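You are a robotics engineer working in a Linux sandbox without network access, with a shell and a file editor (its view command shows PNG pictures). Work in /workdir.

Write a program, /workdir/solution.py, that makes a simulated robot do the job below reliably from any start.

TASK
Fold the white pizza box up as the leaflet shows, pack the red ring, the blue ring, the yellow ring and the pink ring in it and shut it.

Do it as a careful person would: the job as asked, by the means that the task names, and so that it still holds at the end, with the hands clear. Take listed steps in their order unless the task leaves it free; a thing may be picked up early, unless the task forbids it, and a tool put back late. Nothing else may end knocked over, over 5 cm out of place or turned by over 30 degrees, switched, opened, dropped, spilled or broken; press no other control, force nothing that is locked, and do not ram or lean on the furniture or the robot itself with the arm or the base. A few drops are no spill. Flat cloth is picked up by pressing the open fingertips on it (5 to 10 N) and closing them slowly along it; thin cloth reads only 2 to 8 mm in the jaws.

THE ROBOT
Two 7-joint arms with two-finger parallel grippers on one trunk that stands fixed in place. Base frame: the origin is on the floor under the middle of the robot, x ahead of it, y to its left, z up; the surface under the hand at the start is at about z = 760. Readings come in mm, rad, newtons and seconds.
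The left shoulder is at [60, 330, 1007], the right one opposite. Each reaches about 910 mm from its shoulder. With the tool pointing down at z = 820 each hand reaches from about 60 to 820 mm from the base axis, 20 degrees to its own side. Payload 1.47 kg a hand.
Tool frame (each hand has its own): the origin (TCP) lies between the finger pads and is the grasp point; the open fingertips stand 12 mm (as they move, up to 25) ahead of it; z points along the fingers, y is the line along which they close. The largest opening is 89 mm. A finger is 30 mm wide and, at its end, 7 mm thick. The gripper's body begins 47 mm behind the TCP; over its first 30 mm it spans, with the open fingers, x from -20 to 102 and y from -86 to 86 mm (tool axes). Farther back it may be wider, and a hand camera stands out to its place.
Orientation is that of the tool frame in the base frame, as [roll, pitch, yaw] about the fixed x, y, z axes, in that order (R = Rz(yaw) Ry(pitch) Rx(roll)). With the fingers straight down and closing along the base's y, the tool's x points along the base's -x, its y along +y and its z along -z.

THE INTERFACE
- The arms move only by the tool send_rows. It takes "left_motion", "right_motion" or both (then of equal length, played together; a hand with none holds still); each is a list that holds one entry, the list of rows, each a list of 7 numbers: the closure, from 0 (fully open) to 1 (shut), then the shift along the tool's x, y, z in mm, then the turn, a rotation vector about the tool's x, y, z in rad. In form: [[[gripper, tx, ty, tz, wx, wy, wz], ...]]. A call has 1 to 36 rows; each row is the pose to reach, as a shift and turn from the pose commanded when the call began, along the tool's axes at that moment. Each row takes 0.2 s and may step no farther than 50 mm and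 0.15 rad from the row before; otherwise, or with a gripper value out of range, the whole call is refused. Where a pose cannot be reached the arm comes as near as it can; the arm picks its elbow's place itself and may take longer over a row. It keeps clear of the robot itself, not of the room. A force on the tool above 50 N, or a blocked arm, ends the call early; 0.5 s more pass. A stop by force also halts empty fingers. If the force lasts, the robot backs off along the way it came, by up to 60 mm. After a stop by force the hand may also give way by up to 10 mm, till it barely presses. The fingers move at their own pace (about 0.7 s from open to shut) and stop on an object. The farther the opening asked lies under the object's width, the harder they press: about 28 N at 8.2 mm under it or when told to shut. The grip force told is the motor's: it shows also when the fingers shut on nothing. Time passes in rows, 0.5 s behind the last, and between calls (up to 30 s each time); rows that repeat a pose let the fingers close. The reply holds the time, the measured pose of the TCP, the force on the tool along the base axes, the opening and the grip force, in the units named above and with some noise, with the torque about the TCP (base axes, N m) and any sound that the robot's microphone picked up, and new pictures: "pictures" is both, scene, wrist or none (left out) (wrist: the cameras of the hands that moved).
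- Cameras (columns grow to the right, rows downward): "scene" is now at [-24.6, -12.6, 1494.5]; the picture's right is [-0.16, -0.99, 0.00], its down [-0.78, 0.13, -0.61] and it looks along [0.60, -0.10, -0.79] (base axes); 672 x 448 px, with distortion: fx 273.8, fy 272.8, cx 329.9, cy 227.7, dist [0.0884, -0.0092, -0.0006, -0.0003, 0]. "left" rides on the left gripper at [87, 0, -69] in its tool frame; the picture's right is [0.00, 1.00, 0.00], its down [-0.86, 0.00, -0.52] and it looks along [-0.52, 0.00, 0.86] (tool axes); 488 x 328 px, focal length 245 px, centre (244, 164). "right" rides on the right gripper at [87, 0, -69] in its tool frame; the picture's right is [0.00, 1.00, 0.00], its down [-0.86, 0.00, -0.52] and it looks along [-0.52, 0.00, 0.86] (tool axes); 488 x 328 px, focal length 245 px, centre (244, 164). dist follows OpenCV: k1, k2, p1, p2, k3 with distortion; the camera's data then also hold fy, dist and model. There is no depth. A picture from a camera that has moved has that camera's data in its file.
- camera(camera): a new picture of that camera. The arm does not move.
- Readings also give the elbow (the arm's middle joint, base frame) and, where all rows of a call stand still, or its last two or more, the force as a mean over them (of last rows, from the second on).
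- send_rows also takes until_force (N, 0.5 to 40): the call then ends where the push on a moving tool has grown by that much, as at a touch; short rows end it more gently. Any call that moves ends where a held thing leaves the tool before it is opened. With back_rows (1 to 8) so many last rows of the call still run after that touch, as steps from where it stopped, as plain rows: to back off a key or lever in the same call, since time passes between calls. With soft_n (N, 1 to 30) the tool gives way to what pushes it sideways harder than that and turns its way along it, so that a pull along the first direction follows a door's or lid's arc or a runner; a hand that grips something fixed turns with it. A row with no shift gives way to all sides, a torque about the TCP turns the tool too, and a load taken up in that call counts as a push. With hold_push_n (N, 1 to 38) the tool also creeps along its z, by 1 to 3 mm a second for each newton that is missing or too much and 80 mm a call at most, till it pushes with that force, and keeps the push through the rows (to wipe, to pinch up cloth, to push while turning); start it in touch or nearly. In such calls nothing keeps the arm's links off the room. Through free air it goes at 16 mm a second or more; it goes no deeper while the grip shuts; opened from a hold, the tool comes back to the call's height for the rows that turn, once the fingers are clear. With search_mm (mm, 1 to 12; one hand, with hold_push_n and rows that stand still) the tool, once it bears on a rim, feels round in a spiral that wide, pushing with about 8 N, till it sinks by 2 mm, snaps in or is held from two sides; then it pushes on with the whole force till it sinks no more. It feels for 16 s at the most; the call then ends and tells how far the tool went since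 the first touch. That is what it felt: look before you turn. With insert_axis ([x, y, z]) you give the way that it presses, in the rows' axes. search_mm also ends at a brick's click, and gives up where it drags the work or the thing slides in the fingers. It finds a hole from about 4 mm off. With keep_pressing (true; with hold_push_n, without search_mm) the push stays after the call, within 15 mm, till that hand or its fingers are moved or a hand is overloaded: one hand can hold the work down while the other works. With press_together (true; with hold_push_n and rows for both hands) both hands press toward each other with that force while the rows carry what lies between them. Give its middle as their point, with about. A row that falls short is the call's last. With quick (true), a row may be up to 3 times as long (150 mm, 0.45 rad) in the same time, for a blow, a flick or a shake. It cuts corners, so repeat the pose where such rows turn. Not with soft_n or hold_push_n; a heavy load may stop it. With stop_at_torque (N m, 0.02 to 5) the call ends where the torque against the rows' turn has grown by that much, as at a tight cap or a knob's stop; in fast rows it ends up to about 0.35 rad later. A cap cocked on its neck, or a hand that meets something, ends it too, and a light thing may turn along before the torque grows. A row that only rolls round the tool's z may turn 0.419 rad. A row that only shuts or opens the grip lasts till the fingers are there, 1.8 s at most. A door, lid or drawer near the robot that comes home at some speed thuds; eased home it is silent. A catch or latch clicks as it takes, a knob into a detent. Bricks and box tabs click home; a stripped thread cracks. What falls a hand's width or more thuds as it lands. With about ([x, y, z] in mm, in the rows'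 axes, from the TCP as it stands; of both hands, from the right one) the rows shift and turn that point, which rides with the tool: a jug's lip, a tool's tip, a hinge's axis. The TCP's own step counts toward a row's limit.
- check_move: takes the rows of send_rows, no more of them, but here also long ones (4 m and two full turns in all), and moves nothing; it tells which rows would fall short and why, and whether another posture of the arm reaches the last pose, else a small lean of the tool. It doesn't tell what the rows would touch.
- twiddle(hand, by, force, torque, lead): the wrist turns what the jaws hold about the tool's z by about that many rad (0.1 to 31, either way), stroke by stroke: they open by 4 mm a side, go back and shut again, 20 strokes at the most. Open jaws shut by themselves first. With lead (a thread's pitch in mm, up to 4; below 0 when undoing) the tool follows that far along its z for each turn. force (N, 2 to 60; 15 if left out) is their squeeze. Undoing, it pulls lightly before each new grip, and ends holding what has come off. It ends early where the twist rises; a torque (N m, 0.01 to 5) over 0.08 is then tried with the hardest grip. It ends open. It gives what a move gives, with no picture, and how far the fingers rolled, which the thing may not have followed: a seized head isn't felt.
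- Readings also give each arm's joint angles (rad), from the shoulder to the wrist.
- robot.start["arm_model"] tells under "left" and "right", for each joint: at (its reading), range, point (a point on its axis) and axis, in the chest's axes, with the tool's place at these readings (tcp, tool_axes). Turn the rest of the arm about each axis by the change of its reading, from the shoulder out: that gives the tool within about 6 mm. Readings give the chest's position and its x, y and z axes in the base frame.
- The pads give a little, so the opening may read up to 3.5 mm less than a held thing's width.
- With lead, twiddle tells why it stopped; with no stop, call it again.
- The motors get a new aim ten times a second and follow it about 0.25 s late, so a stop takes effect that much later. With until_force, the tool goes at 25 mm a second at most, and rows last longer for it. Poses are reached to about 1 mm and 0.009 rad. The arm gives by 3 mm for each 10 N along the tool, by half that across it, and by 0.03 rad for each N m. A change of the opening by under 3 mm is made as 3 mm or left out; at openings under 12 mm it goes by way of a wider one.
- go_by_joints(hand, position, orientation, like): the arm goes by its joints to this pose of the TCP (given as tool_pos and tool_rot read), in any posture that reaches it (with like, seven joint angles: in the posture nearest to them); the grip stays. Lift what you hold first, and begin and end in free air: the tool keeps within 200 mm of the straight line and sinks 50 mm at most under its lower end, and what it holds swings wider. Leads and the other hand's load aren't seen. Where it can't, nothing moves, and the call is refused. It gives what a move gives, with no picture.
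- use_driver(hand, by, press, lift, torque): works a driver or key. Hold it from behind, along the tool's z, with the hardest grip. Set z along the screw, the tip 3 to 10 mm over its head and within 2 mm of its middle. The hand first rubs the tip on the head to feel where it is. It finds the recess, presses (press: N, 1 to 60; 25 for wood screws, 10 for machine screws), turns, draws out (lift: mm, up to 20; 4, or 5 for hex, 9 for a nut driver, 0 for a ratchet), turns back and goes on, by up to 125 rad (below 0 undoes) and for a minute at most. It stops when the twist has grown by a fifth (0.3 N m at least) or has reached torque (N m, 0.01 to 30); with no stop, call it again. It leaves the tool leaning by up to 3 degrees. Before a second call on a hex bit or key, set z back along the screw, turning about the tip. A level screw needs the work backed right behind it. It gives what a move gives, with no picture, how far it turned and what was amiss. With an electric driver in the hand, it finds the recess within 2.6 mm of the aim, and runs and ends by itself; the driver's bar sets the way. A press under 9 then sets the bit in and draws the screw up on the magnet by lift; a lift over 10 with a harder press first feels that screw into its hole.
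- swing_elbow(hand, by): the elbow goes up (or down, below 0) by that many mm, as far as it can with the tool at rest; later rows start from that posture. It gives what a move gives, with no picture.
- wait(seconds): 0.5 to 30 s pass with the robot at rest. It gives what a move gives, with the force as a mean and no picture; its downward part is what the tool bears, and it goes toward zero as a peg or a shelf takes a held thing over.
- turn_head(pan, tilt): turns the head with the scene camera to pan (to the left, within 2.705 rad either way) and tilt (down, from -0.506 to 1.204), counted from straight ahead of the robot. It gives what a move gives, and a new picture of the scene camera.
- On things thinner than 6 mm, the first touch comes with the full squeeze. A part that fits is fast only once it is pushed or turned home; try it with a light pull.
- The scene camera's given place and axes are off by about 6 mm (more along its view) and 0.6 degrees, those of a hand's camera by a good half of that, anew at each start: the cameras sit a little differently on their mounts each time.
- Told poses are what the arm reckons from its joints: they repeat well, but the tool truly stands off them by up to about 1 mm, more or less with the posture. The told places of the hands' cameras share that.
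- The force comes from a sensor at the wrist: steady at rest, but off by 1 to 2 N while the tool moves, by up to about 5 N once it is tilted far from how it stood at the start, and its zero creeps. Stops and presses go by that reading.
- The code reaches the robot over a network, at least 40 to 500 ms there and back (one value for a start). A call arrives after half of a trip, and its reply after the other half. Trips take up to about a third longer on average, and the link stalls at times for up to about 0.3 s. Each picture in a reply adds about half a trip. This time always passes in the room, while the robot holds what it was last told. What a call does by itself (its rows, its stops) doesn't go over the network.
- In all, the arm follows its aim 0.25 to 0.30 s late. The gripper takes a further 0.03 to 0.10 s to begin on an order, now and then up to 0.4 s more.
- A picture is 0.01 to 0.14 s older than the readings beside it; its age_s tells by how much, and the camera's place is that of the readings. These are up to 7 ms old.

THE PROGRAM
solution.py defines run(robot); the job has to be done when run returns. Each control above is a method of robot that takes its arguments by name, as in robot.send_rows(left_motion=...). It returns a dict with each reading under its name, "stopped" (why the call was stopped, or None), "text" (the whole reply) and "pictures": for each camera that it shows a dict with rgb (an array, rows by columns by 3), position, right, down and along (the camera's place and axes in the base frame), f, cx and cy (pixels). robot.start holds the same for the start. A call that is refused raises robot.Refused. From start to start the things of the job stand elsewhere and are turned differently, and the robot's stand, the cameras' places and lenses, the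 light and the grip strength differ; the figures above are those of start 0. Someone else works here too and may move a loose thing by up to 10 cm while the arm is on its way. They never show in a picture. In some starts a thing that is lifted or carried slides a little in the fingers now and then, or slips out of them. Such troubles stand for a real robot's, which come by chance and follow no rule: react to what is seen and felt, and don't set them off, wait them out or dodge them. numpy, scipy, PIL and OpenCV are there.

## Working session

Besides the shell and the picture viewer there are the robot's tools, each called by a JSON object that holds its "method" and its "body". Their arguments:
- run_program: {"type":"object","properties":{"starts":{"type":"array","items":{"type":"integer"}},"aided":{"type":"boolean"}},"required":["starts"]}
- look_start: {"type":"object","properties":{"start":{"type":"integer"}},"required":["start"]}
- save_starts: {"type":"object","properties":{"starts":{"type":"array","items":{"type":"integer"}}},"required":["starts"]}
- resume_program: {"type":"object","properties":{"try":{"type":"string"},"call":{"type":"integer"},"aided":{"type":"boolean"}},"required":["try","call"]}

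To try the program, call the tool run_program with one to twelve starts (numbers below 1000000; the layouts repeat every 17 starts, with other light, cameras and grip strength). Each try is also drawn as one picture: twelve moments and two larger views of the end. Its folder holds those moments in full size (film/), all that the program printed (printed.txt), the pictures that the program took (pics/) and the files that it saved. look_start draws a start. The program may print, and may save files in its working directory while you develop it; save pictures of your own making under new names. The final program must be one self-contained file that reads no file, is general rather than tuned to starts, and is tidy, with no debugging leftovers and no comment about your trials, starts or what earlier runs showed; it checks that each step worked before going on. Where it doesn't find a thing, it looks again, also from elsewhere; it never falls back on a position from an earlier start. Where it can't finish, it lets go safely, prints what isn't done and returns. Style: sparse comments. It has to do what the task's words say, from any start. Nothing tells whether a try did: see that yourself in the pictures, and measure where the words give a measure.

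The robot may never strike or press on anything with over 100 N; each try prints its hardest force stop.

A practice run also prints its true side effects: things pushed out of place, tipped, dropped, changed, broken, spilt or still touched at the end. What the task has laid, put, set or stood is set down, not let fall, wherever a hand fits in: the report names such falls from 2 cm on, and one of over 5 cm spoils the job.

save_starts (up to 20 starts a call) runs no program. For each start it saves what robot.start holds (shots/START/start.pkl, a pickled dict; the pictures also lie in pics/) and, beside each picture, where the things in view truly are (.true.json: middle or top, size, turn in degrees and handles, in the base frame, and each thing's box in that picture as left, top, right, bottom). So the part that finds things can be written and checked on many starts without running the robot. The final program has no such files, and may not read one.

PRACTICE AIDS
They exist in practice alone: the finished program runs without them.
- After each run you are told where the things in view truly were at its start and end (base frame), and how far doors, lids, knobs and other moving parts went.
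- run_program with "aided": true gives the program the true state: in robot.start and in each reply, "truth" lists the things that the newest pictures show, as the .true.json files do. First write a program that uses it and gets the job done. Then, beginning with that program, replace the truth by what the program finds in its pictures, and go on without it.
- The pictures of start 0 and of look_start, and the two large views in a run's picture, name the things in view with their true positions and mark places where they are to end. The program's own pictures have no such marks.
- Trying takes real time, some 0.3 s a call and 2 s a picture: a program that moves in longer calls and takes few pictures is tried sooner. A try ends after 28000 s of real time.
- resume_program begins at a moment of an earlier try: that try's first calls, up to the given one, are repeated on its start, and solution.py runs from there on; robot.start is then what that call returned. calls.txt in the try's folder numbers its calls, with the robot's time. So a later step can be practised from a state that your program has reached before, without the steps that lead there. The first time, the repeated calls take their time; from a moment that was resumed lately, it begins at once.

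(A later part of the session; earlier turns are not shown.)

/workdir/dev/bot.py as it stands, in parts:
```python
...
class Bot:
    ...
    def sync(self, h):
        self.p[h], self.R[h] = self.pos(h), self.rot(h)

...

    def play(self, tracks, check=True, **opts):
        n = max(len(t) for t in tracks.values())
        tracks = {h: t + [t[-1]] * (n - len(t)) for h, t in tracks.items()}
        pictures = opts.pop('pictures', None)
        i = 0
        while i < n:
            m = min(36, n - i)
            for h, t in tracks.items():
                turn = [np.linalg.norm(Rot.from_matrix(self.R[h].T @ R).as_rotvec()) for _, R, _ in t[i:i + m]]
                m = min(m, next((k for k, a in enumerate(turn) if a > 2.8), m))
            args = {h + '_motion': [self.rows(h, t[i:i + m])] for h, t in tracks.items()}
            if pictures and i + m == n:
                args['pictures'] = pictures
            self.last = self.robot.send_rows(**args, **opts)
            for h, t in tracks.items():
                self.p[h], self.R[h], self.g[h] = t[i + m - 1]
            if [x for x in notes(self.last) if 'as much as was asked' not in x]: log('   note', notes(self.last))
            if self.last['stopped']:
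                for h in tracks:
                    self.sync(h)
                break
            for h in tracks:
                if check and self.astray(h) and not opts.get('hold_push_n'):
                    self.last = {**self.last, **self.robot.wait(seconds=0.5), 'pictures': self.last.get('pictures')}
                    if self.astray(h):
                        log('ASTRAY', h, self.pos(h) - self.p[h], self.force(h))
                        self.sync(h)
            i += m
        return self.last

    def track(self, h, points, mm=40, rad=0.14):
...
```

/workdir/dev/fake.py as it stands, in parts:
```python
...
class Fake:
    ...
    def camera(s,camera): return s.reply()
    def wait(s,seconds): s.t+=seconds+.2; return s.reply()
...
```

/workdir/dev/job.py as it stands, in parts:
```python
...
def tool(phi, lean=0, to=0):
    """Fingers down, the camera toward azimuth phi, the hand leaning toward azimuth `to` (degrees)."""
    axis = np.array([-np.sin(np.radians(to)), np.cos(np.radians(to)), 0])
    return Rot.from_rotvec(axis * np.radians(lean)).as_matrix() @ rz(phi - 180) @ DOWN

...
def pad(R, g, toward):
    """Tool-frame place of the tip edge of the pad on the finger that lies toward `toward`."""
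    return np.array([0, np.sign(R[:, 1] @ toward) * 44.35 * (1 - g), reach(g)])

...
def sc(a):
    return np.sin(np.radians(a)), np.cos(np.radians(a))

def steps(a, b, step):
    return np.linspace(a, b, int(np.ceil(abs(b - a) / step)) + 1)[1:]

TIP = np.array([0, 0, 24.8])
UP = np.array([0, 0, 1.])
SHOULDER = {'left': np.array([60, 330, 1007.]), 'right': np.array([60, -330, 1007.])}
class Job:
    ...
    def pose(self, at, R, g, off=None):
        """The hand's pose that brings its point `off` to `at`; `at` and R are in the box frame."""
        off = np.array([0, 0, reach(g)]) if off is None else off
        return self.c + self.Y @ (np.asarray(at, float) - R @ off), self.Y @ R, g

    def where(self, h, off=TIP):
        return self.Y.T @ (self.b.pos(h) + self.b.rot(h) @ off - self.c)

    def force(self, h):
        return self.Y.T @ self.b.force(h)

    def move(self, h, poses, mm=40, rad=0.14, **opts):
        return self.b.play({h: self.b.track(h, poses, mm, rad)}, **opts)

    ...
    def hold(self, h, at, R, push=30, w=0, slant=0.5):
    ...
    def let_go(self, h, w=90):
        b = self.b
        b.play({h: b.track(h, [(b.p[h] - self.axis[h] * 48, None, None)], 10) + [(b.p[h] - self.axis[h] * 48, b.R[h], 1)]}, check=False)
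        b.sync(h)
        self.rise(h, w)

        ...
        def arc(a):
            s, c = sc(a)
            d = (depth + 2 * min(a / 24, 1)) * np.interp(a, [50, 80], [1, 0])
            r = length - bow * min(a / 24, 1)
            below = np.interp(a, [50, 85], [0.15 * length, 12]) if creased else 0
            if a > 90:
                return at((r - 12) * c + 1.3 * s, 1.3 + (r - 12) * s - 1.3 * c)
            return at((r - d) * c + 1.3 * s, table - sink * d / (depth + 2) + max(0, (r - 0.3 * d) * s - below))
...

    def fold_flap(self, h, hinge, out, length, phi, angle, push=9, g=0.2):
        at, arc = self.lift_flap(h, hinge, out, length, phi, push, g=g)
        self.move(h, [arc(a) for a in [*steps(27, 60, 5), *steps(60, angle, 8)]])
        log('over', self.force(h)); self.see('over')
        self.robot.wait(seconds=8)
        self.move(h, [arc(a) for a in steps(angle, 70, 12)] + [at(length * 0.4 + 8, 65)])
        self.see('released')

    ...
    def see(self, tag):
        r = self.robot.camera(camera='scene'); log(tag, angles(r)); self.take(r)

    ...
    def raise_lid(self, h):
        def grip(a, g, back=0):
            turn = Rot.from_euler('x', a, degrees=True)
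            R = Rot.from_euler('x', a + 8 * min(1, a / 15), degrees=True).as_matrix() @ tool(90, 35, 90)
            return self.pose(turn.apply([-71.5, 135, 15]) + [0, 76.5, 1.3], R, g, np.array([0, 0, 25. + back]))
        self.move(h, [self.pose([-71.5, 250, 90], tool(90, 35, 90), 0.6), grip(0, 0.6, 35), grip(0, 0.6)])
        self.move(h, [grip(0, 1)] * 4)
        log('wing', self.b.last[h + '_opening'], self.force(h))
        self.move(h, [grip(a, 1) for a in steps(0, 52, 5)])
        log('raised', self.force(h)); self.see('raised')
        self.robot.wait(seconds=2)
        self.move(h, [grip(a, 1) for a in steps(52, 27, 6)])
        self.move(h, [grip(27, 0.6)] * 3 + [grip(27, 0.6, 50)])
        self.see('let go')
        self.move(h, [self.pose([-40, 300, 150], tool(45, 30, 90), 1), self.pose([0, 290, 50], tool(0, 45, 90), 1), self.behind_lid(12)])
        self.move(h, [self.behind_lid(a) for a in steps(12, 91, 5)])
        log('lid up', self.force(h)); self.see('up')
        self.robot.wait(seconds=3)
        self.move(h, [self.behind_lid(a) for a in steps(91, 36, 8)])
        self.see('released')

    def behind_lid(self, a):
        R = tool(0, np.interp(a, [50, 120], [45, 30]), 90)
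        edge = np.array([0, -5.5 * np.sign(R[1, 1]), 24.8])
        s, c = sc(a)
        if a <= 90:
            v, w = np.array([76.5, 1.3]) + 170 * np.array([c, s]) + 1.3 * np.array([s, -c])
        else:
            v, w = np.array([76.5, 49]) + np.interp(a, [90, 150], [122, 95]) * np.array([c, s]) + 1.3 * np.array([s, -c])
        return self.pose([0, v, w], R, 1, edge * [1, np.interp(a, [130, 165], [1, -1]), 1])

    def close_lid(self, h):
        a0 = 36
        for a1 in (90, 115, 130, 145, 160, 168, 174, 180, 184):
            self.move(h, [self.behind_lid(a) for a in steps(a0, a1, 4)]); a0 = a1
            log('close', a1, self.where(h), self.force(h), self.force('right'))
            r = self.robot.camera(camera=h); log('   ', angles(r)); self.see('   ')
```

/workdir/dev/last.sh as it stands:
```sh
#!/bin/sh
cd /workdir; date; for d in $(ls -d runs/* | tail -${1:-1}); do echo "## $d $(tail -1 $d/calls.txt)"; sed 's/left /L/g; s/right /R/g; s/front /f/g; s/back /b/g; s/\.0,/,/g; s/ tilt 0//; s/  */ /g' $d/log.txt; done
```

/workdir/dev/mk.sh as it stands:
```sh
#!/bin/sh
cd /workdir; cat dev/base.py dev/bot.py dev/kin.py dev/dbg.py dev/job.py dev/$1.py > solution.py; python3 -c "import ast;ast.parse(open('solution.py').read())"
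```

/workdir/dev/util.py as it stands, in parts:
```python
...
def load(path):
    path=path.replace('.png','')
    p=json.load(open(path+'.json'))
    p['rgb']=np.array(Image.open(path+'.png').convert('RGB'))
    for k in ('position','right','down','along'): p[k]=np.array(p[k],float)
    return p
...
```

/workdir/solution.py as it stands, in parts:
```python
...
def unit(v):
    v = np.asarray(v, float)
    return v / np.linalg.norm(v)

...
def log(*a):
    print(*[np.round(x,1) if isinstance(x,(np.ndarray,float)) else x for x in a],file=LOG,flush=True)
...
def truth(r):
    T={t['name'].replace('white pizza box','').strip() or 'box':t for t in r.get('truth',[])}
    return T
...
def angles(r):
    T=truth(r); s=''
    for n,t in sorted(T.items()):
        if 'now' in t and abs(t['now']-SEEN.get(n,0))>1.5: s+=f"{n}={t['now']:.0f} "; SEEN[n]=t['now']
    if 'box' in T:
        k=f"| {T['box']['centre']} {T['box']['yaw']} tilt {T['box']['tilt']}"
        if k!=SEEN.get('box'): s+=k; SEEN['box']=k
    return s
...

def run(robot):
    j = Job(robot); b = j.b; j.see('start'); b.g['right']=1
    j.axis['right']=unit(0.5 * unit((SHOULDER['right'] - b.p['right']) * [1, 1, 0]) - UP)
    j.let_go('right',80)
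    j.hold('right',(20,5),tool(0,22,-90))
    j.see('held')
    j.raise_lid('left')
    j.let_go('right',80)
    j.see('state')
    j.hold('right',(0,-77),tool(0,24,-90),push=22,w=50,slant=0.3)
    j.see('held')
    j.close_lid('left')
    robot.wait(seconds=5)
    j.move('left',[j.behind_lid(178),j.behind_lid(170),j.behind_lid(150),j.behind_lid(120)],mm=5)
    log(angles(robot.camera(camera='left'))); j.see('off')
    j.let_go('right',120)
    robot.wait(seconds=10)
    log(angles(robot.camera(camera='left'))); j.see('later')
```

View /workdir/runs/023_start2/film.png

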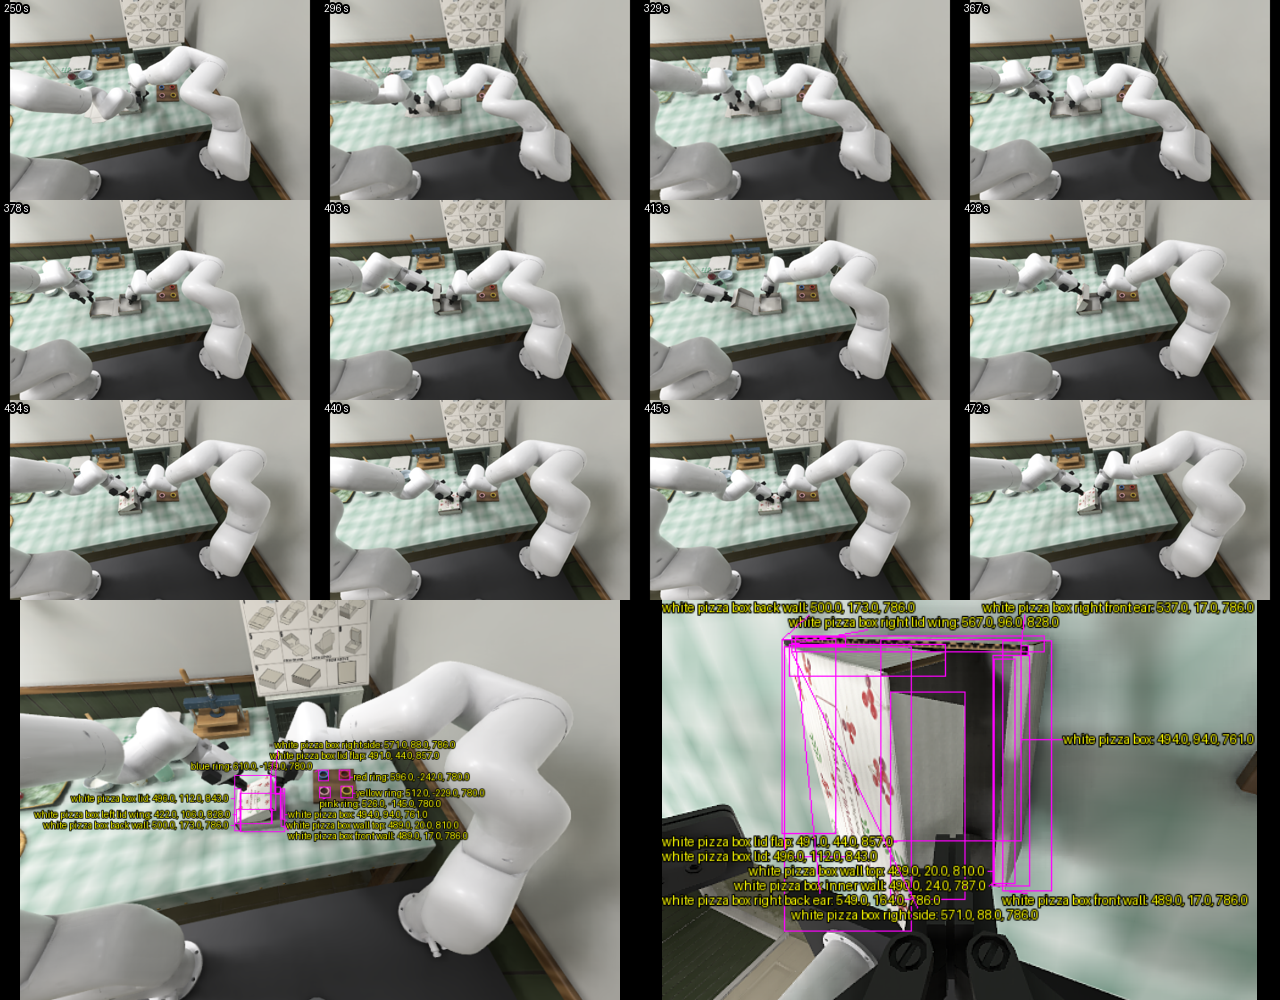

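```bash
cd /workdir; cat runs/023*/calls.txt | sed -n 170,240p; python3 - <<'E'
import json
for s in (0,2):
    import glob
    names={}
    for f in glob.glob(f'shots/{s}/pics/*.true.json'):
        d=json.load(open(f))
        d=d if isinstance(d,list) else d.get('things',d)
        for t in d: names[t['name']]=t
    print(s,list(names))
    for n in names:
        if 'lid' in n: print(names[n])
E
```

```text
170 354.9 s camera
171 363.9 s wait
172 366.9 s send_rows
173 367.2 s camera
174 367.7 s camera
175 369.9 s send_rows
176 371.3 s send_rows
177 373.3 s send_rows
178 375.1 s send_rows
179 377.6 s send_rows
180 377.8 s camera
181 381.8 s send_rows
182 383.9 s send_rows
183 386.9 s send_rows
184 387.3 s camera
185 390.2 s wait
186 392.0 s send_rows
187 394.3 s send_rows
188 394.6 s camera
189 398.6 s send_rows
190 402.6 s send_rows
191 402.9 s camera
192 406.9 s wait
193 409.3 s send_rows
194 409.6 s camera
195 411.8 s send_rows
196 413.1 s send_rows
197 413.5 s camera
198 416.0 s send_rows
199 418.1 s send_rows
200 420.6 s send_rows
201 420.8 s camera
202 424.6 s send_rows
203 424.9 s camera
204 425.3 s camera
205 427.7 s send_rows
206 428.0 s camera
207 428.4 s camera
208 430.2 s send_rows
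209 430.5 s camera
210 431.0 s camera
211 432.7 s send_rows
212 433.0 s camera
213 433.5 s camera
214 435.3 s send_rows
215 435.6 s camera
216 436.0 s camera
217 437.4 s send_rows
218 437.7 s camera
219 438.2 s camera
220 439.6 s send_rows
221 440.0 s camera
222 440.4 s camera
223 441.8 s send_rows
224 442.2 s camera
225 442.6 s camera
226 443.9 s send_rows
227 444.2 s camera
228 444.6 s camera
229 450.6 s wait
230 456.1 s send_rows
231 456.4 s camera
232 456.8 s camera
233 458.9 s send_rows
234 460.3 s send_rows
235 471.1 s wait
236 471.3 s camera
237 471.8 s camera
0 ['white pizza box', 'red ring', 'white pizza box inside', 'blue ring', 'yellow ring', 'pink ring', 'napkin ring board', 'white pizza box left side', 'white pizza box left front ear', 'white pizza box left back ear', 'white pizza box inner wall', 'white pizza box wall top', 'white pizza box front wall', 'white pizza box back wall', 'white pizza box left lid wing']
{'name': 'white pizza box left lid wing', 'centre': [496.0, 282.0, 761.0], 'handles': [[481.0, 293.0, 761.0]], 'moves': 'turns', 'axis': [-0.04, 1.0, 0.0], 'pivot': [514.0, 280.0, 761.0], 'now': 0.0, 'shut_open': [90.0, 0.0], 'box': [313, 127, 381, 148]}
2 ['white pizza box', 'red ring', 'white pizza box inside', 'blue ring', 'yellow ring', 'pink ring', 'white pizza box left side', 'white pizza box left front ear', 'white pizza box left back ear', 'white pizza box front wall', 'white pizza box back wall', 'white pizza box wall top', 'white pizza box inner wall', 'white pizza box left lid wing', 'white pizza box right side', 'white pizza box lid']
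{'name': 'white pizza box left lid wing', 'centre': [419.0, 306.0, 761.0], 'handles': [[406.0, 318.0, 761.0]], 'moves': 'turns', 'axis': [0.07, 1.0, 0.0], 'pivot': [437.0, 302.0, 761.0], 'now': 0.0, 'shut_open': [90.0, 0.0], 'box': [325, 94, 402, 122]}
{'name': 'white pizza box lid', 'centre': [508.0, 297.0, 761.0], 'moves': 'turns', 'axis': [1.0, -0.07, 0.0], 'pivot': [504.0, 225.0, 761.0], 'now': -0.0, 'shut_open': [90.0, 0.0], 'box': [304, 116, 405, 191]}
```

```bash
cd /workdir; ls pics start0/pics runs/002*/pics runs/003*/pics | head -60; python3 - <<'E'
from PIL import Image
a=[Image.open(f'runs/023_start2/pics/{n}.png') for n in ('261_left','267_left','271_left','276_left')]
W=Image.new('RGB',(488*2,328*2))
for i,x in enumerate(a): W.paste(x,(488*(i%2),328*(i//2)))
W.save('dev/v.png')
E
```

```text
pics:

runs/002_start0/pics:
000_left.json
000_left.png
000_right.json
000_right.png
000_scene.json
000_scene.png
001_right.json
001_right.png
002_right.json
002_right.png
003_right.json
003_right.png
005_right.json
005_right.png
006_right.json
006_right.png
010_left.json
010_left.png
010_scene.json
010_scene.png
011_left.json
011_left.png
011_scene.json
011_scene.png
012_left.json
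012_left.png
012_scene.json
012_scene.png
013_left.json
013_left.png
013_scene.json
013_scene.png
014_left.json
014_left.png
014_scene.json
014_scene.png

runs/003_start0/pics:
000_left.json
000_left.png
000_right.json
000_right.png
000_scene.json
000_scene.png
003_right.json
003_right.png
005_left.json
005_left.png
005_scene.json
005_scene.png
006_right.json
006_right.png
008_right.json
008_right.png
010_right.json
010_right.png
```

View /workdir/dev/v.png

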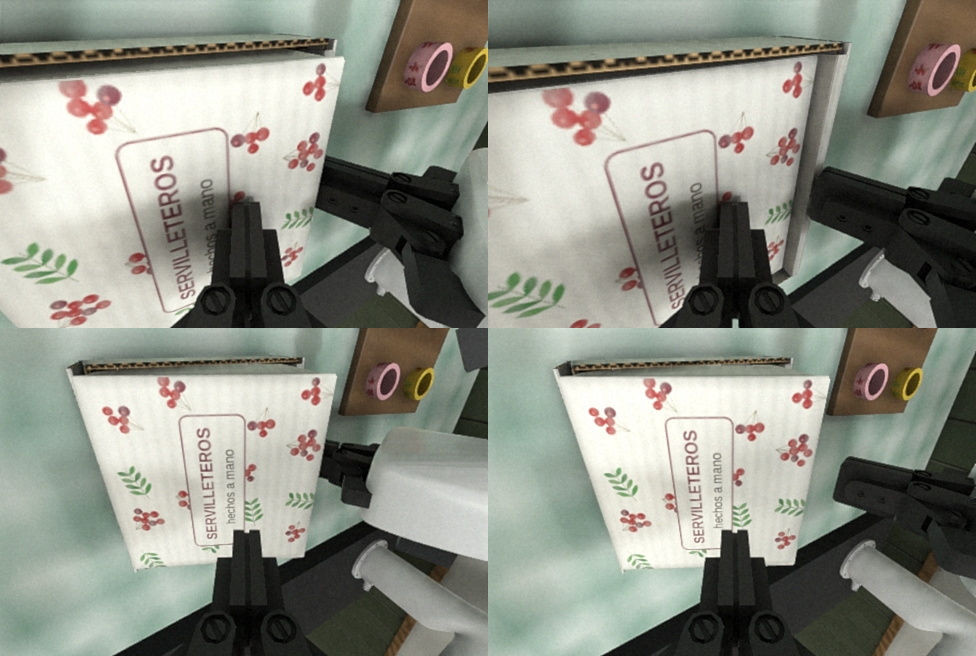

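```bash
cd /workdir; cat runs/022*/log.txt | cut -c1-200; sed -n 126,175p runs/022*/calls.txt | tr '\n' ';'
```

```text
start front wall=90 inner wall=99 left back ear=88 left side=89 right back ear=88 right front ear=90 right side=89 wall top=80 | [497.0, 99.0, 761.0] -3.0 tilt 0
ASTRAY right [-2.4  4.2 -3.6] [0.  0.1 0.1]
hold [ -0.6 139.3   3.4] [ 4.4  8.4 23.7]
in 0.1 [-110.9  222.4   -0.4] [-9.4 -0.6  4.7]
up 5.4 0.9 [-107.7  222.7   13.1] [-9.   0.  -1.5]
pass left lid wing=5 | [496.0, 98.0, 762.0] -3.0 tilt 0
in 0.1 [-111.   222.3   -0.4] [-9.1 -0.1  4.4]
up 5.4 0.9 [-109.1  222.4    6.7] [-10.6   0.4  -0.6]
over [-2.  -0.9  3.3]
over left lid wing=142 | [494.0, 97.0, 762.0] -4.0 tilt 0
released left lid wing=85 
in 0.4 [111.  222.7   1.7] [ 8.7  0.5 -0.2]
up 5.8 3.4 [105.1 223.6  16.6] [ 9.1  1.  -0.8]
pass right lid wing=7 
in 0.4 [110.5 222.3   0.8] [8.5 0.2 1. ]
up 5.8 3.4 [106.5 222.9  11.9] [11.3  0.2  0. ]
over [ 0.9 -0.3  4.4]
over right lid wing=144 | [494.0, 97.0, 762.0] -3.0 tilt 0
released right lid wing=86 
in 0.7 [ 20.8 306.2   0.2] [0.5 9.4 0.1]
up 5.3 3.2 [ 21.  302.8  14.6] [ 0.1 11.2  1. ]
pass lid flap=7 
in 0.7 [ 21.4 305.7   0.2] [0.8 8.1 1.7]
up 5.3 3.2 [ 21.3 303.4   9.2] [ 0.4 11.3  0.8]
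over [-1.9  0.8  5.9]
over lid flap=172 | [494.0, 96.0, 762.0] -3.0 tilt 0
released lid flap=103 
ASTRAY right [-10.6 -13.8 -32.4] [-0.2 -0.2  2.7]
hold [  1.3 -15.4  14. ] [ 2.2  1.4 29. ]
in 1.4 [ -0.1 267.5   0.8] [0.2 4.3 1.2]
up 3.5 2.6 [ -0.3 252.5  70.7] [0.  6.3 2. ]
pass inner wall=97 wall top=82 | [493.0, 94.0, 764.0] -3.0 tilt 2
in 1.4 [  0.  268.    0.6] [-0.1  4.6  0.8]
up 3.5 2.6 [  0.9 258.3  43.8] [-1.2 14.3  3.8]
lifted lid=18 lid flap=117 | [493.0, 93.0, 761.0] -3.0 tilt 0
lid up [0.  0.  0.3]
up back wall=-3 lid=20 | [493.0, 93.0, 762.0] -4.0 tilt 1
released lid flap=103 | [493.0, 93.0, 762.0] -4.0 tilt 0
ASTRAY right [ -9.9  -9.  -24.8] [-0.2  0.  -0.1]
state back wall=-0 | [494.0, 94.0, 762.0] -3.0 tilt 0
126 250.6 s camera;127 251.1 s camera;128 254.6 s send_rows;129 256.7 s send_rows;130 257.9 s wait;131 259.8 s send_rows;132 261.4 s send_rows;133 263.3 s send_rows;134 265.4 s send_rows;135 267.8 s send_rows;136 269.9 s send_rows;137 271.8 s send_rows;138 274.6 s send_rows;139 276.9 s send_rows;140 277.2 s camera;141 279.4 s send_rows;142 282.2 s send_rows;143 286.7 s send_rows;144 287.0 s camera;145 295.9 s wait;146 298.4 s send_rows;147 298.7 s camera;148 300.9 s send_rows;149 302.9 s send_rows;150 304.8 s send_rows;151 307.6 s send_rows;152 309.7 s send_rows;153 310.0 s camera;154 312.1 s send_rows;155 315.0 s send_rows;156 319.7 s send_rows;157 320.0 s camera;158 329.0 s wait;159 331.4 s send_rows;160 331.7 s camera;161 335.6 s send_rows;162 337.5 s send_rows;163 339.3 s send_rows;164 342.2 s send_rows;165 344.2 s send_rows;166 344.6 s camera;167 346.5 s send_rows;168 349.4 s send_rows;169 354.6 s send_rows;170 354.9 s camera;171 363.9 s wait;172 366.9 s send_rows;173 367.2 s camera;174 369.2 s send_rows;175 370.5 s wait;
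```

```bash
cd /workdir; python3 - <<'E'
s=open('dev/job.py').read()
s=s.replace('''def fold_flap(self, h, hinge, out, length, phi, angle, push=9, g=0.2):''','''def fold_flap(self, h, hinge, out, length, phi, angle, push=9, g=0.2, dwell=8):''')
s=s.replace('''        self.robot.wait(seconds=8)
        self.move(h, [arc(a) for a in steps(angle, 70, 12)] + [at(length * 0.4 + 8, 65)])''','''        if dwell:
            self.robot.wait(seconds=dwell)
        self.move(h, [arc(a) for a in steps(angle, 70 if dwell else 40, 12)] + [at(length * 0.4 + 8 if dwell else length + 4, 65)])''')
i=s.index('    def behind_lid')
s=s[:i]+'''    def behind_lid(self, a):
        """One finger behind the lid, which stands at a; from 130 on the other one is behind the back wall."""
        g = np.interp(a, [90, 125], [1, 0.05])
        gap = 88.7 * (1 - g)
        if a >= 130:
            s, c = sc(180 - a)
            R = tool(0, 180 - a + np.degrees(np.arcsin((1.3 + 9 * c - 2 * s) / gap)), 90)
            return self.pose([0, 78.5, 40], R, g, pad(R, g, [0, 1, 0]))
        R = tool(0, np.interp(a, [90, 130], [45, 54]), 90)
        edge = pad(R, g, [0, -1, 0]) - [0, np.interp(a, [110, 130], [5.5, 0]) * np.sign(R[1, 1]), 0]
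        s, c = sc(a)
        if a <= 90:
            v, w = np.array([76.5, 1.3]) + 170 * np.array([c, s]) + 1.3 * np.array([s, -c])
        else:
            v, w = np.array([76.5, 49]) + np.interp(a, [90, 130], [122, 90]) * np.array([c, s]) + 1.3 * np.array([s, -c])
        return self.pose([0, v, w], R, g, edge)

    def close_lid(self):
        def st(tag):
            log(tag, self.where('right'), self.force('left'), self.force('right'))
            log('   ', angles(self.robot.camera(camera='left'))); self.see('   ')
        self.move('left', [self.behind_lid(a) for a in steps(36, 90, 6)])
        self.move('left', [self.behind_lid(a) for a in steps(90, 130, 3)]); st('130')
        self.let_go('right', 70)
        R = tool(-90)
        face = lambda v, w: self.pose([0, v, w], R, 1, TIP - [15.3, 0, 0])
        self.move('right', [face(-115, 90)])
        self.move('left', [self.behind_lid(a) for a in steps(130, 153, 3)]); st('153')
        self.move('right', [face(-96, 88), face(-88, 78), face(-80, 68)], mm=3); st('half')
        self.move('right', [face(-72, 60), face(-64, 55)], mm=3); st('pushed')
        self.move('left', [self.behind_lid(a) for a in steps(153, 170, 2)]); st('170')
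        self.move('right', [face(-80, 57)], mm=4); st('back')
        self.move('left', [self.behind_lid(a) for a in steps(170, 183, 2)]); st('183')

    def pack(self, h, colour, at, phi):
        T = truth(self.robot.camera(camera='scene'))
        p = np.array(T[colour + ' ring']['centre'], float)
        R, g = tool(0), 0.3
        self.move(h, [(p + UP * 110, R, g)])
        p = np.array(truth(self.robot.camera(camera=h))[colour + ' ring']['centre'], float)
        grasp = np.array([p[0], p[1], 772 + 3 + 24.])
        self.move(h, [(grasp + UP * 30, R, g), (grasp, R, g)], mm=25)
        self.move(h, [(None, None, 1 - 31 / 88.7)] * 3)
        log('grip', self.b.last[h + '_opening'], self.b.last[h + '_grasp_force'], self.force(h))
        over = lambda w: self.pose([*at, w], tool(phi), self.b.g[h])
        self.move(h, [(grasp + UP * 62, None, None), over(77), over(14)], mm=30)
        self.move(h, [over(0)], mm=2, until_force=2)
        log('set', self.where(h), self.force(h))
        self.move(h, [(None, None, 1 - 50 / 88.7)] * 2 + [(self.b.p[h] + UP * 80, None, None)])
'''
s=s.replace("steps(12, 91, 5)","steps(12, 90, 5)").replace("steps(91, 36, 8)","steps(90, 36, 8)")
open('dev/job.py','w').write(s)
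open('dev/m7.py','w').write('''
def run(robot):
    j = Job(robot); b = j.b; j.see('start'); b.g['right']=1
    j.axis['right']=unit(0.5 * unit((SHOULDER['right'] - b.p['right']) * [1, 1, 0]) - UP)
    j.fold_flap('left',(20,267),(0,1),38,0,110,g=0.5,dwell=0)
    j.let_go('right',80)
    j.hold('right',(20,5),tool(0,22,-90))
    j.raise_lid('left')
    j.let_go('right',80)
    j.see('state')
    for c,at,phi in (('pink',(30,30),45),('yellow',(-30,30),-45),('red',(30,-26),-45),('blue',(-30,-26),45)):
        j.pack('right',c,at,phi)
    j.see('packed')
    j.hold('right',(0,-77),tool(0,24,-90),push=22,w=50,slant=0.3)
    j.close_lid()
    j.move('left',[(b.p['left']+[0,8,5],None,None),(b.p['left']+[0,20,90],None,None)],mm=8)
    log(angles(robot.camera(camera='left'))); j.see('off')
    for k in range(2):
        robot.wait(seconds=12)
        r=robot.camera(camera='left'); log({n:t['now'] for n,t in truth(r).items() if 'now' in t})
''')
E
dev/mk.sh m7
python3 - <<'E'
G={}
import os; os.chdir('/tmp')
exec(open('/workdir/solution.py').read(),G)
import numpy as np
class B: pass
j=G['Job'].__new__(G['Job']); j.c=np.array([494,96,760.]); j.Y=np.eye(3)
for a in (12,36,90,100,110,120,125,129.9,130,140,153,170,183):
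    p,R,g=j.behind_lid(a); q=G['posture']('left',p,R)
    print(a,np.round(p-j.c,1),round(np.degrees(np.arccos(-R[2,2])),1),round(g,2),np.round(q,2), np.round(p+R@G['pad'](R,g,[0,1,0])-j.c,1))
E
```

```text
12 [  0.  264.5  49. ] 45.0 1.0 [-0.47  0.38  0.08  2.14  0.78  1.12 -0.92] [  0.  246.9  31.5]
36 [  0.  236.2 113.8] 45.0 1.0 [-0.39  0.21  0.04  2.17  0.78  1.21 -0.8 ] [  0.  218.7  96.3]
90 [  0.   99.2 184.9] 45.0 1.0 [-0.03  0.   -0.    2.24  0.89  1.13 -0.53] [  0.   81.7 167.4]
100 [  0.   88.6 165.9] 47.2 0.73 [-0.02  0.04  0.    2.26  0.96  1.11 -0.6 ] [  0.   78.1 139.8]
110 [  0.   78.4 141.7] 49.5 0.46 [-0.02  0.1   0.02  2.28  1.04  1.08 -0.68] [  0.   76.3 108.3]
120 [  0.   67.1 115.4] 51.7 0.19 [-0.02  0.18  0.04  2.28  1.11  1.06 -0.76] [ 0.  75.  75.6]
125 [  0.   61.4 100.7] 52.9 0.05 [-0.03  0.22  0.05  2.28  1.15  1.04 -0.81] [ 0.  75.3 58.5]
129.9 [ 0.  56.2 93.3] 54.0 0.05 [-0.03  0.24  0.06  2.28  1.18  1.04 -0.84] [ 0.  69.3 50.8]
130 [ 0.  65.2 82.5] 53.8 0.05 [-0.05  0.27  0.07  2.28  1.18  1.04 -0.86] [ 0.  78.5 40. ]
140 [ 0.  58.7 79.9] 44.7 0.05 [ 0.04  0.22  0.06  2.29  1.08  0.9  -0.72] [ 0.  78.5 40. ]
153 [ 0.  50.8 74.9] 32.7 0.05 [ 0.14  0.18  0.08  2.3   0.88  0.73 -0.48] [ 0.  78.5 40. ]
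170 [ 0.  42.3 65.9] 16.7 0.05 [ 0.3   0.19  0.03  2.29  0.47  0.62 -0.05] [ 0.  78.5 40. ]
183 [ 0.  37.5 57.4] 4.1 0.05 [ 0.43  0.23 -0.03  2.23  0.12  0.65  0.31] [ 0.  78.5 40. ]
```

```bash
cd /workdir; sed -i 's/np.interp(a, \[90, 130\], \[122, 90\])/np.interp(a, [90, 130], [122, 76])/' dev/job.py; dev/mk.sh m7
```

```text
(no output)
```

{"method": "resume_program", "body": {"try": "022_start2", "call": 160, "aided": true}}

```text
start 2: the program ran to its end; ended at 536 s after 103 calls; force stops 0; side effects: ring box lid is still touched; ring box flap is still touched; picture: runs/024_start2/film.png
truly, at the start (base frame, mm): white pizza box middle [496.0, 101.0, 761.0], turned -4.0 degrees; red ring middle [596.0, -242.0, 780.0], turned 81.0 degrees; white pizza box inside top [496.0, 103.0, 763.0], turned -4.0 degrees; blue ring middle [610.0, -159.0, 780.0], turned 81.0 degrees; yellow ring middle [512.0, -229.0, 780.0], turned 81.0 degrees; pink ring middle [526.0, -145.0, 780.0], turned 81.0 degrees; white pizza box left side middle [395.0, 108.0, 761.0], turned to 0.0 degrees (shut 90.0, open 0.0); white pizza box left front ear middle [389.0, 5.0, 761.0], turned to -0.0 degrees (shut 90.0, open 0.0); white pizza box left back ear middle [402.0, 208.0, 761.0], turned to 0.0 degrees (shut 90.0, open 0.0); white pizza box front wall middle [489.0, 1.0, 761.0], turned to -0.0 degrees (shut 90.0, open 0.0); white pizza box back wall middle [502.0, 202.0, 761.0], turned to -0.0 degrees (shut 90.0, open 0.0); white pizza box wall top middle [487.0, -27.0, 761.0], turned to -0.0 degrees (shut 90.0, open 0.0); white pizza box inner wall middle [485.0, -54.0, 761.0], turned to -0.0 degrees (shut 90.0, open 0.0); white pizza box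 left lid wing middle [419.0, 306.0, 761.0], turned to 0.0 degrees (shut 90.0, open 0.0); white pizza box right side middle [596.0, 95.0, 761.0], turned to 0.0 degrees (shut 90.0, open 0.0); white pizza box lid middle [508.0, 297.0, 761.0], turned to -0.0 degrees (shut 90.0, open 0.0)
truly, at the end (base frame, mm): white pizza box middle [497.0, 105.0, 761.0], turned -1.0 degrees; red ring middle [528.0, 80.0, 771.0], turned 35.0 degrees; blue ring middle [561.0, -178.0, 780.0], turned 86.0 degrees; white pizza box lid flap middle [496.0, 28.0, 835.0], turned to -42.9 degrees (shut 90.0, open 0.0); white pizza box lid middle [497.0, 112.0, 815.0], turned to 88.5 degrees (shut 90.0, open 0.0); white pizza box wall top middle [496.0, 31.0, 810.0], turned to 78.9 degrees (shut 90.0, open 0.0); white pizza box back wall middle [499.0, 183.0, 786.0], turned to 87.0 degrees (shut 90.0, open 0.0); white pizza box front wall middle [496.0, 28.0, 786.0], turned to 89.5 degrees (shut 90.0, open 0.0); white pizza box inner wall middle [496.0, 35.0, 787.0], turned to 100.0 degrees (shut 90.0, open 0.0); white pizza box right back ear middle [549.0, 177.0, 786.0], turned to 89.3 degrees (shut 90.0, open 0.0); white pizza box right lid wing middle [570.0, 107.0, 797.0], turned to 87.5 degrees (shut 90.0, open 0.0); white pizza box left lid wing middle [425.0, 109.0, 797.0], turned to 87.5 degrees (shut 90.0, open 0.0); white pizza box right side middle [574.0, 103.0, 786.0], turned to 89.1 degrees (shut 90.0, open 0.0); white pizza box left side middle [420.0, 106.0, 786.0], turned to 89.1 degrees (shut 90.0, open 0.0); napkin ring board middle [561.0, -194.0, 766.0], turned 81.0 degrees; drying box door middle [801.0, -126.0, 887.0], turned to 0.0 degrees (shut 0.0, open 110.0)
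truly, parts that move: white pizza box left side turns from 90 (shut) to 0 (open) degrees: 0 at the start, 0 to 89.1 on the way, 89.1 at the end; white pizza box left front ear turns from 90 (shut) to 0 (open) degrees: -0 at the start, -0 to 90.8 on the way, 90.8 at the end; white pizza box left back ear turns from 90 (shut) to 0 (open) degrees: 0 at the start, 0 to 90.1 on the way, 90.1 at the end; white pizza box front wall turns from 90 (shut) to 0 (open) degrees: -0 at the start, -0 to 90.5 on the way, 89.5 at the end; white pizza box back wall turns from 90 (shut) to 0 (open) degrees: -0 at the start, -0.2 to 90.5 on the way, 87 at the end; white pizza box wall top turns from 90 (shut) to 0 (open) degrees: -0 at the start, -0 to 79.9 on the way, 78.9 at the end; white pizza box inner wall turns from 90 (shut) to 0 (open) degrees: -0 at the start, -0 to 100 on the way, 100 at the end; white pizza box left lid wing turns from 90 (shut) to 0 (open) degrees: 0 at the start, 0 to 142.7 on the way, 87.5 at the end
```

```bash
cd /workdir; dev/last.sh 1
```

```text
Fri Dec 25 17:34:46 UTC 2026
## runs/024_start2 263 535.5 s camera
start inner wall=99 Lbear=88 Llid wing=84 Lside=89 Rlid wing=86 Rside=89 wall top=80 | [494, 97, 762.0] -3.0
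in 0.7 [ 20.8 306.3 0.4] [0.2 9.5 0. ]
up 5.3 3.2 [ 20.8 302.8 14.8] [ 0.2 10.8 1.1]
pass lid flap=7 
in 0.7 [ 21.5 305.7 0.3] [0.9 8. 1.8]
up 5.3 3.2 [ 21.5 303.4 8.8] [ 0.7 11.8 1. ]
over [1.6 2.9 1.6]
over lid flap=105 | [494, 96, 762.0] -3.0
released lid flap=54 
hold [20.4 5. 2.9] [ 5.5 8.6 27.6]
wing 2.8 [-2.1 -0.8 0.2]
raised [-2. -1.4 -2.3]
raised fwall=90 Lfear=90 Llid wing=90 lid=11 Rbear=88 Rfear=90 | [494, 96, 761.0] -4.0
let go bwall=15 Llid wing=85 | [494, 95, 761.0] -4.0
lid up [-0. 0.5 -0.1]
up bwall=83 lid=10 
released bwall=39 lid=0 
state 
grip 41.2 25.4 [-0.2 0.2 0.1]
set [29.5 29.4 4.6] [0.2 0.2 0.5]
grip 41.2 25.2 [-0.3 -0. 0.2]
set [-30. 29.9 5.3] [-0.2 -0. 0.5]
grip 41.2 25.1 [-0.3 0.1 0. ]
set [ 30. -25.4 6.8] [-0.4 0.3 0.5]
grip 31.2 0.0 [-0.3 0.1 0. ]
set [-30.4 -26.5 3.3] [-0.5 -0.2 0.4]
packed | [494, 94, 761.0] -4.0
hold [ 0.6 -76.4 49.1] [-4.7 -1.8 24.4]
130 [ 1.5 -79.2 45.8] [-0.1 1.4 0.6] [-2.7 -4.2 23.1]
 bwall=90 Lbear=90 lid=40 Rbear=90 | [494, 95, 762.0] -4.0
 
 note ['stopped in row 5 (Lhand): the held thing Lthe tool; the commanded pose is now the measured one']
153 [ 5.8 -94.4 82.4] [-0.3 0.6 8.4] [-0.2 -1.7 0.4]
 bwall=81 Llid wing=86 lid=61 lid flap=-8 | [498, 83, 761.0] -1.0
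 lid flap=-10 
half [ 0.3 -96.8 68.6] [-0. 1.6 1.3] [-0.6 -3.4 2. ]
 bwall=83 lid=66 lid flap=5 | [497, 80, 762.0] -1.0
 | [497, 80, 761.0] -1.0
pushed [ 2. -84. 54.5] [-0.5 7.4 0.9] [-0.8 -8.9 2.5]
 lid=68 lid flap=17 | [498, 95, 762.0] -1.0
 
 note ['stopped in row 6 (Lhand): the held thing Lthe tool; the commanded pose is now the measured one']
170 [ 0.2 -95. 54.6] [-0.2 1.6 1.6] [-0.1 -1.6 0.3]
 bwall=89 lid=75 lid flap=-43 | [498, 95, 761.0] -1.0
 
b[ 0.1 -96.7 56.6] [-0.5 1.4 2.3] [-0.4 -1. 0.1]
 lid flap=-39 
 
183 [ 0.4 -96.7 56.9] [-0.3 2.1 5.2] [-0.2 -1.7 0.1]
 lid=90 lid flap=-68 
 
 note ['stopped in row 3 (Lhand): the held thing Lthe tool; the commanded pose is now the measured one']
bwall=87 lid flap=-44 | [497, 104, 761.0] -1.0
off 
{'lid flap': -43.1, 'lid': 88.5, 'wall top': 79, 'bwall': 87, 'fwall': 89.5, 'inner wall': 100, 'Rbear': 89.3, 'Rlid wing': 87.6, 'Llid wing': 87.5, 'Rside': 89.1, 'Lside': 89.1}
{'lid flap': -42.9, 'lid': 88.5, 'wall top': 78.9, 'bwall': 87, 'fwall': 89.5, 'inner wall': 100, 'Rbear': 89.3, 'Rlid wing': 87.5, 'Llid wing': 87.5, 'Rside': 89.1, 'Lside': 89.1}
```

```bash
cd /workdir; ls runs/024_start2/pics | grep png | tr '\n' ' '; cat > dev/sheet.py <<'E'
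import sys,glob
from PIL import Image, ImageDraw
d=sys.argv[1]; names=sys.argv[2:]
fs=[sorted(glob.glob(f'/workdir/runs/{d}*/pics/{n}*.png'))[0] for n in names]
cols=3 if len(fs)>4 else 2
W=Image.new('RGB',(488*cols,328*((len(fs)+cols-1)//cols)))
for i,f in enumerate(fs):
    x=Image.open(f).convert('RGB')
    if x.size[0]>500: x=x.crop((150,120,394,284)).resize((488,328),Image.BICUBIC)
    ImageDraw.Draw(x).text((3,3),f.split('/')[-1],fill=(255,255,0))
    W.paste(x,(488*(i%cols),328*(i//cols)))
W.save('/workdir/dev/v.png')
E
python3 dev/sheet.py 024 $(ls runs/024_start2/pics | grep left.png | head -6 | sed 's/.png//')
```

```text
198_scene.png 199_scene.png 205_scene.png 209_scene.png 211_scene.png 221_scene.png 225_scene.png 228_scene.png 231_scene.png 234_scene.png 235_scene.png 237_right.png 243_scene.png 245_right.png 251_scene.png 253_right.png 259_scene.png 261_right.png 267_scene.png 273_left.png 274_scene.png 279_left.png 280_scene.png 282_left.png 283_scene.png 285_left.png 286_scene.png 288_left.png 289_scene.png 291_left.png 292_scene.png 294_left.png 295_scene.png 297_left.png 298_scene.png 300_left.png 302_left.png 
```

View /workdir/dev/v.png

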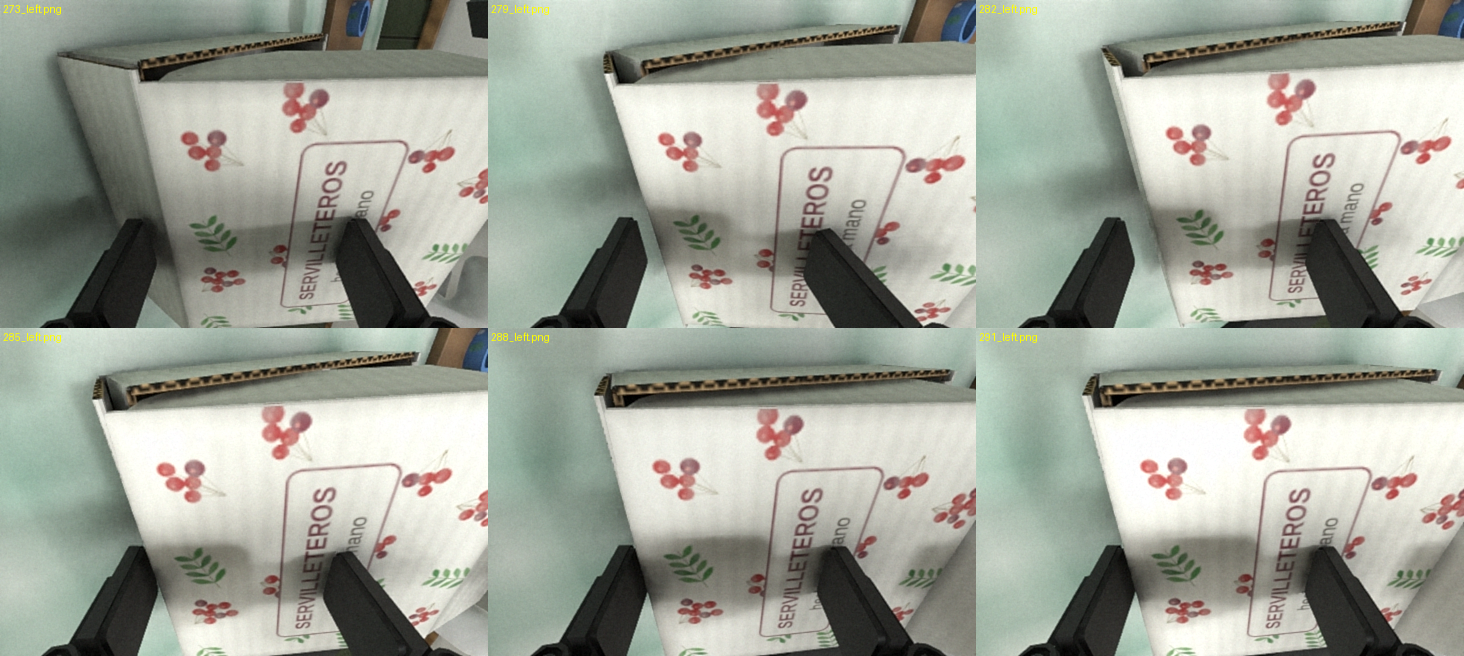

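```bash
cd /workdir; python3 - <<'E'
s=open('dev/bot.py').read()
s=s.replace('''            if self.last['stopped']:
                for h in tracks:
                    self.sync(h)
                break
''','''            if self.last['stopped']:
                log('   stopped:', self.last['stopped'])
                for h in tracks:
                    self.sync(h)
                row = re.search(r'stopped in row (\\d+).*left the tool', self.last['text'])
                if row and not carrying:
                    i += max(1, int(row[1]) - 1)
                    rest = {h: self.track(h, t[min(i, n - 1):], 49, 0.149) for h, t in tracks.items()}
                    return self.play(rest, check, pictures=pictures, **opts)
                break
''').replace("def play(self, tracks, check=True, **opts):","def play(self, tracks, check=True, carrying=False, **opts):")
open('dev/bot.py','w').write(s)
s=open('dev/base.py').read()
open('dev/base.py','w').write('import re\n'+s)
s=open('dev/m7.py').read()
s=s.replace("(('pink',(30,30),45),('yellow',(-30,30),-45),('red',(30,-26),-45),('blue',(-30,-26),45))","()")
s=s.replace("    j.close_lid()\n","    j.close_lid()\n    j.move('right',[(b.p['right']+[0,-30,30],None,None)])\n")
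open('dev/m7.py','w').write(s)
E
dev/mk.sh m7
```

```text
(no output)
```

{"method": "resume_program", "body": {"try": "022_start2", "call": 160, "aided": true}}

```text
start 2: the program ran to its end; ended at 477 s after 73 calls; force stops 0; side effects: ring box lid is still touched; picture: runs/025_start2/film.png
truly, at the start (base frame, mm): white pizza box middle [496.0, 101.0, 761.0], turned -4.0 degrees; red ring middle [596.0, -242.0, 780.0], turned 81.0 degrees; white pizza box inside top [496.0, 103.0, 763.0], turned -4.0 degrees; blue ring middle [610.0, -159.0, 780.0], turned 81.0 degrees; yellow ring middle [512.0, -229.0, 780.0], turned 81.0 degrees; pink ring middle [526.0, -145.0, 780.0], turned 81.0 degrees; white pizza box left side middle [395.0, 108.0, 761.0], turned to 0.0 degrees (shut 90.0, open 0.0); white pizza box left front ear middle [389.0, 5.0, 761.0], turned to -0.0 degrees (shut 90.0, open 0.0); white pizza box left back ear middle [402.0, 208.0, 761.0], turned to 0.0 degrees (shut 90.0, open 0.0); white pizza box front wall middle [489.0, 1.0, 761.0], turned to -0.0 degrees (shut 90.0, open 0.0); white pizza box back wall middle [502.0, 202.0, 761.0], turned to -0.0 degrees (shut 90.0, open 0.0); white pizza box wall top middle [487.0, -27.0, 761.0], turned to -0.0 degrees (shut 90.0, open 0.0); white pizza box inner wall middle [485.0, -54.0, 761.0], turned to -0.0 degrees (shut 90.0, open 0.0); white pizza box left lid wing middle [419.0, 306.0, 761.0], turned to 0.0 degrees (shut 90.0, open 0.0); white pizza box right side middle [596.0, 95.0, 761.0], turned to 0.0 degrees (shut 90.0, open 0.0); white pizza box lid middle [508.0, 297.0, 761.0], turned to -0.0 degrees (shut 90.0, open 0.0)
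truly, at the end (base frame, mm): white pizza box middle [492.0, 79.0, 761.0], turned -4.0 degrees; red ring middle [596.0, -242.0, 780.0], turned 81.0 degrees; blue ring middle [610.0, -159.0, 780.0], turned 81.0 degrees; yellow ring middle [512.0, -229.0, 780.0], turned 81.0 degrees; pink ring middle [526.0, -145.0, 780.0], turned 81.0 degrees; white pizza box lid middle [495.0, 120.0, 861.0], turned to 58.0 degrees (shut 90.0, open 0.0); white pizza box wall top middle [486.0, 5.0, 810.0], turned to 79.6 degrees (shut 90.0, open 0.0); white pizza box lid flap middle [490.0, 53.0, 914.0], turned to 45.8 degrees (shut 90.0, open 0.0); white pizza box front wall middle [486.0, 2.0, 786.0], turned to 89.5 degrees (shut 90.0, open 0.0); white pizza box left lid wing middle [420.0, 110.0, 851.0], turned to 84.6 degrees (shut 90.0, open 0.0); white pizza box inner wall middle [487.0, 9.0, 787.0], turned to 99.4 degrees (shut 90.0, open 0.0); white pizza box right lid wing middle [566.0, 100.0, 851.0], turned to 86.2 degrees (shut 90.0, open 0.0); white pizza box right front ear middle [534.0, 2.0, 786.0], turned to 89.6 degrees (shut 90.0, open 0.0); white pizza box back wall middle [497.0, 162.0, 785.0], turned to 74.2 degrees (shut 90.0, open 0.0); white pizza box left back ear middle [447.0, 156.0, 786.0], turned to 88.3 degrees (shut 90.0, open 0.0); white pizza box left side middle [415.0, 84.0, 786.0], turned to 88.9 degrees (shut 90.0, open 0.0)
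truly, parts that move: white pizza box left side turns from 90 (shut) to 0 (open) degrees: 0 at the start, 0 to 89 on the way, 88.9 at the end; white pizza box left front ear turns from 90 (shut) to 0 (open) degrees: -0 at the start, -0 to -0 on the way, -0 at the end; white pizza box left back ear turns from 90 (shut) to 0 (open) degrees: 0 at the start, 0 to 90.1 on the way, 88.3 at the end; white pizza box front wall turns from 90 (shut) to 0 (open) degrees: -0 at the start, -0 to 89.8 on the way, 89.5 at the end; white pizza box back wall turns from 90 (shut) to 0 (open) degrees: -0 at the start, -0.2 to 90.5 on the way, 74.2 at the end; white pizza box wall top turns from 90 (shut) to 0 (open) degrees: -0 at the start, -0 to 79.7 on the way, 79.6 at the end; white pizza box inner wall turns from 90 (shut) to 0 (open) degrees: -0 at the start, -0 to 99.4 on the way, 99.4 at the end; white pizza box left lid wing turns from 90 (shut) to 0 (open) degrees: 0 at the start, 0 to 90.5 on the way, 84.6 at the end
```

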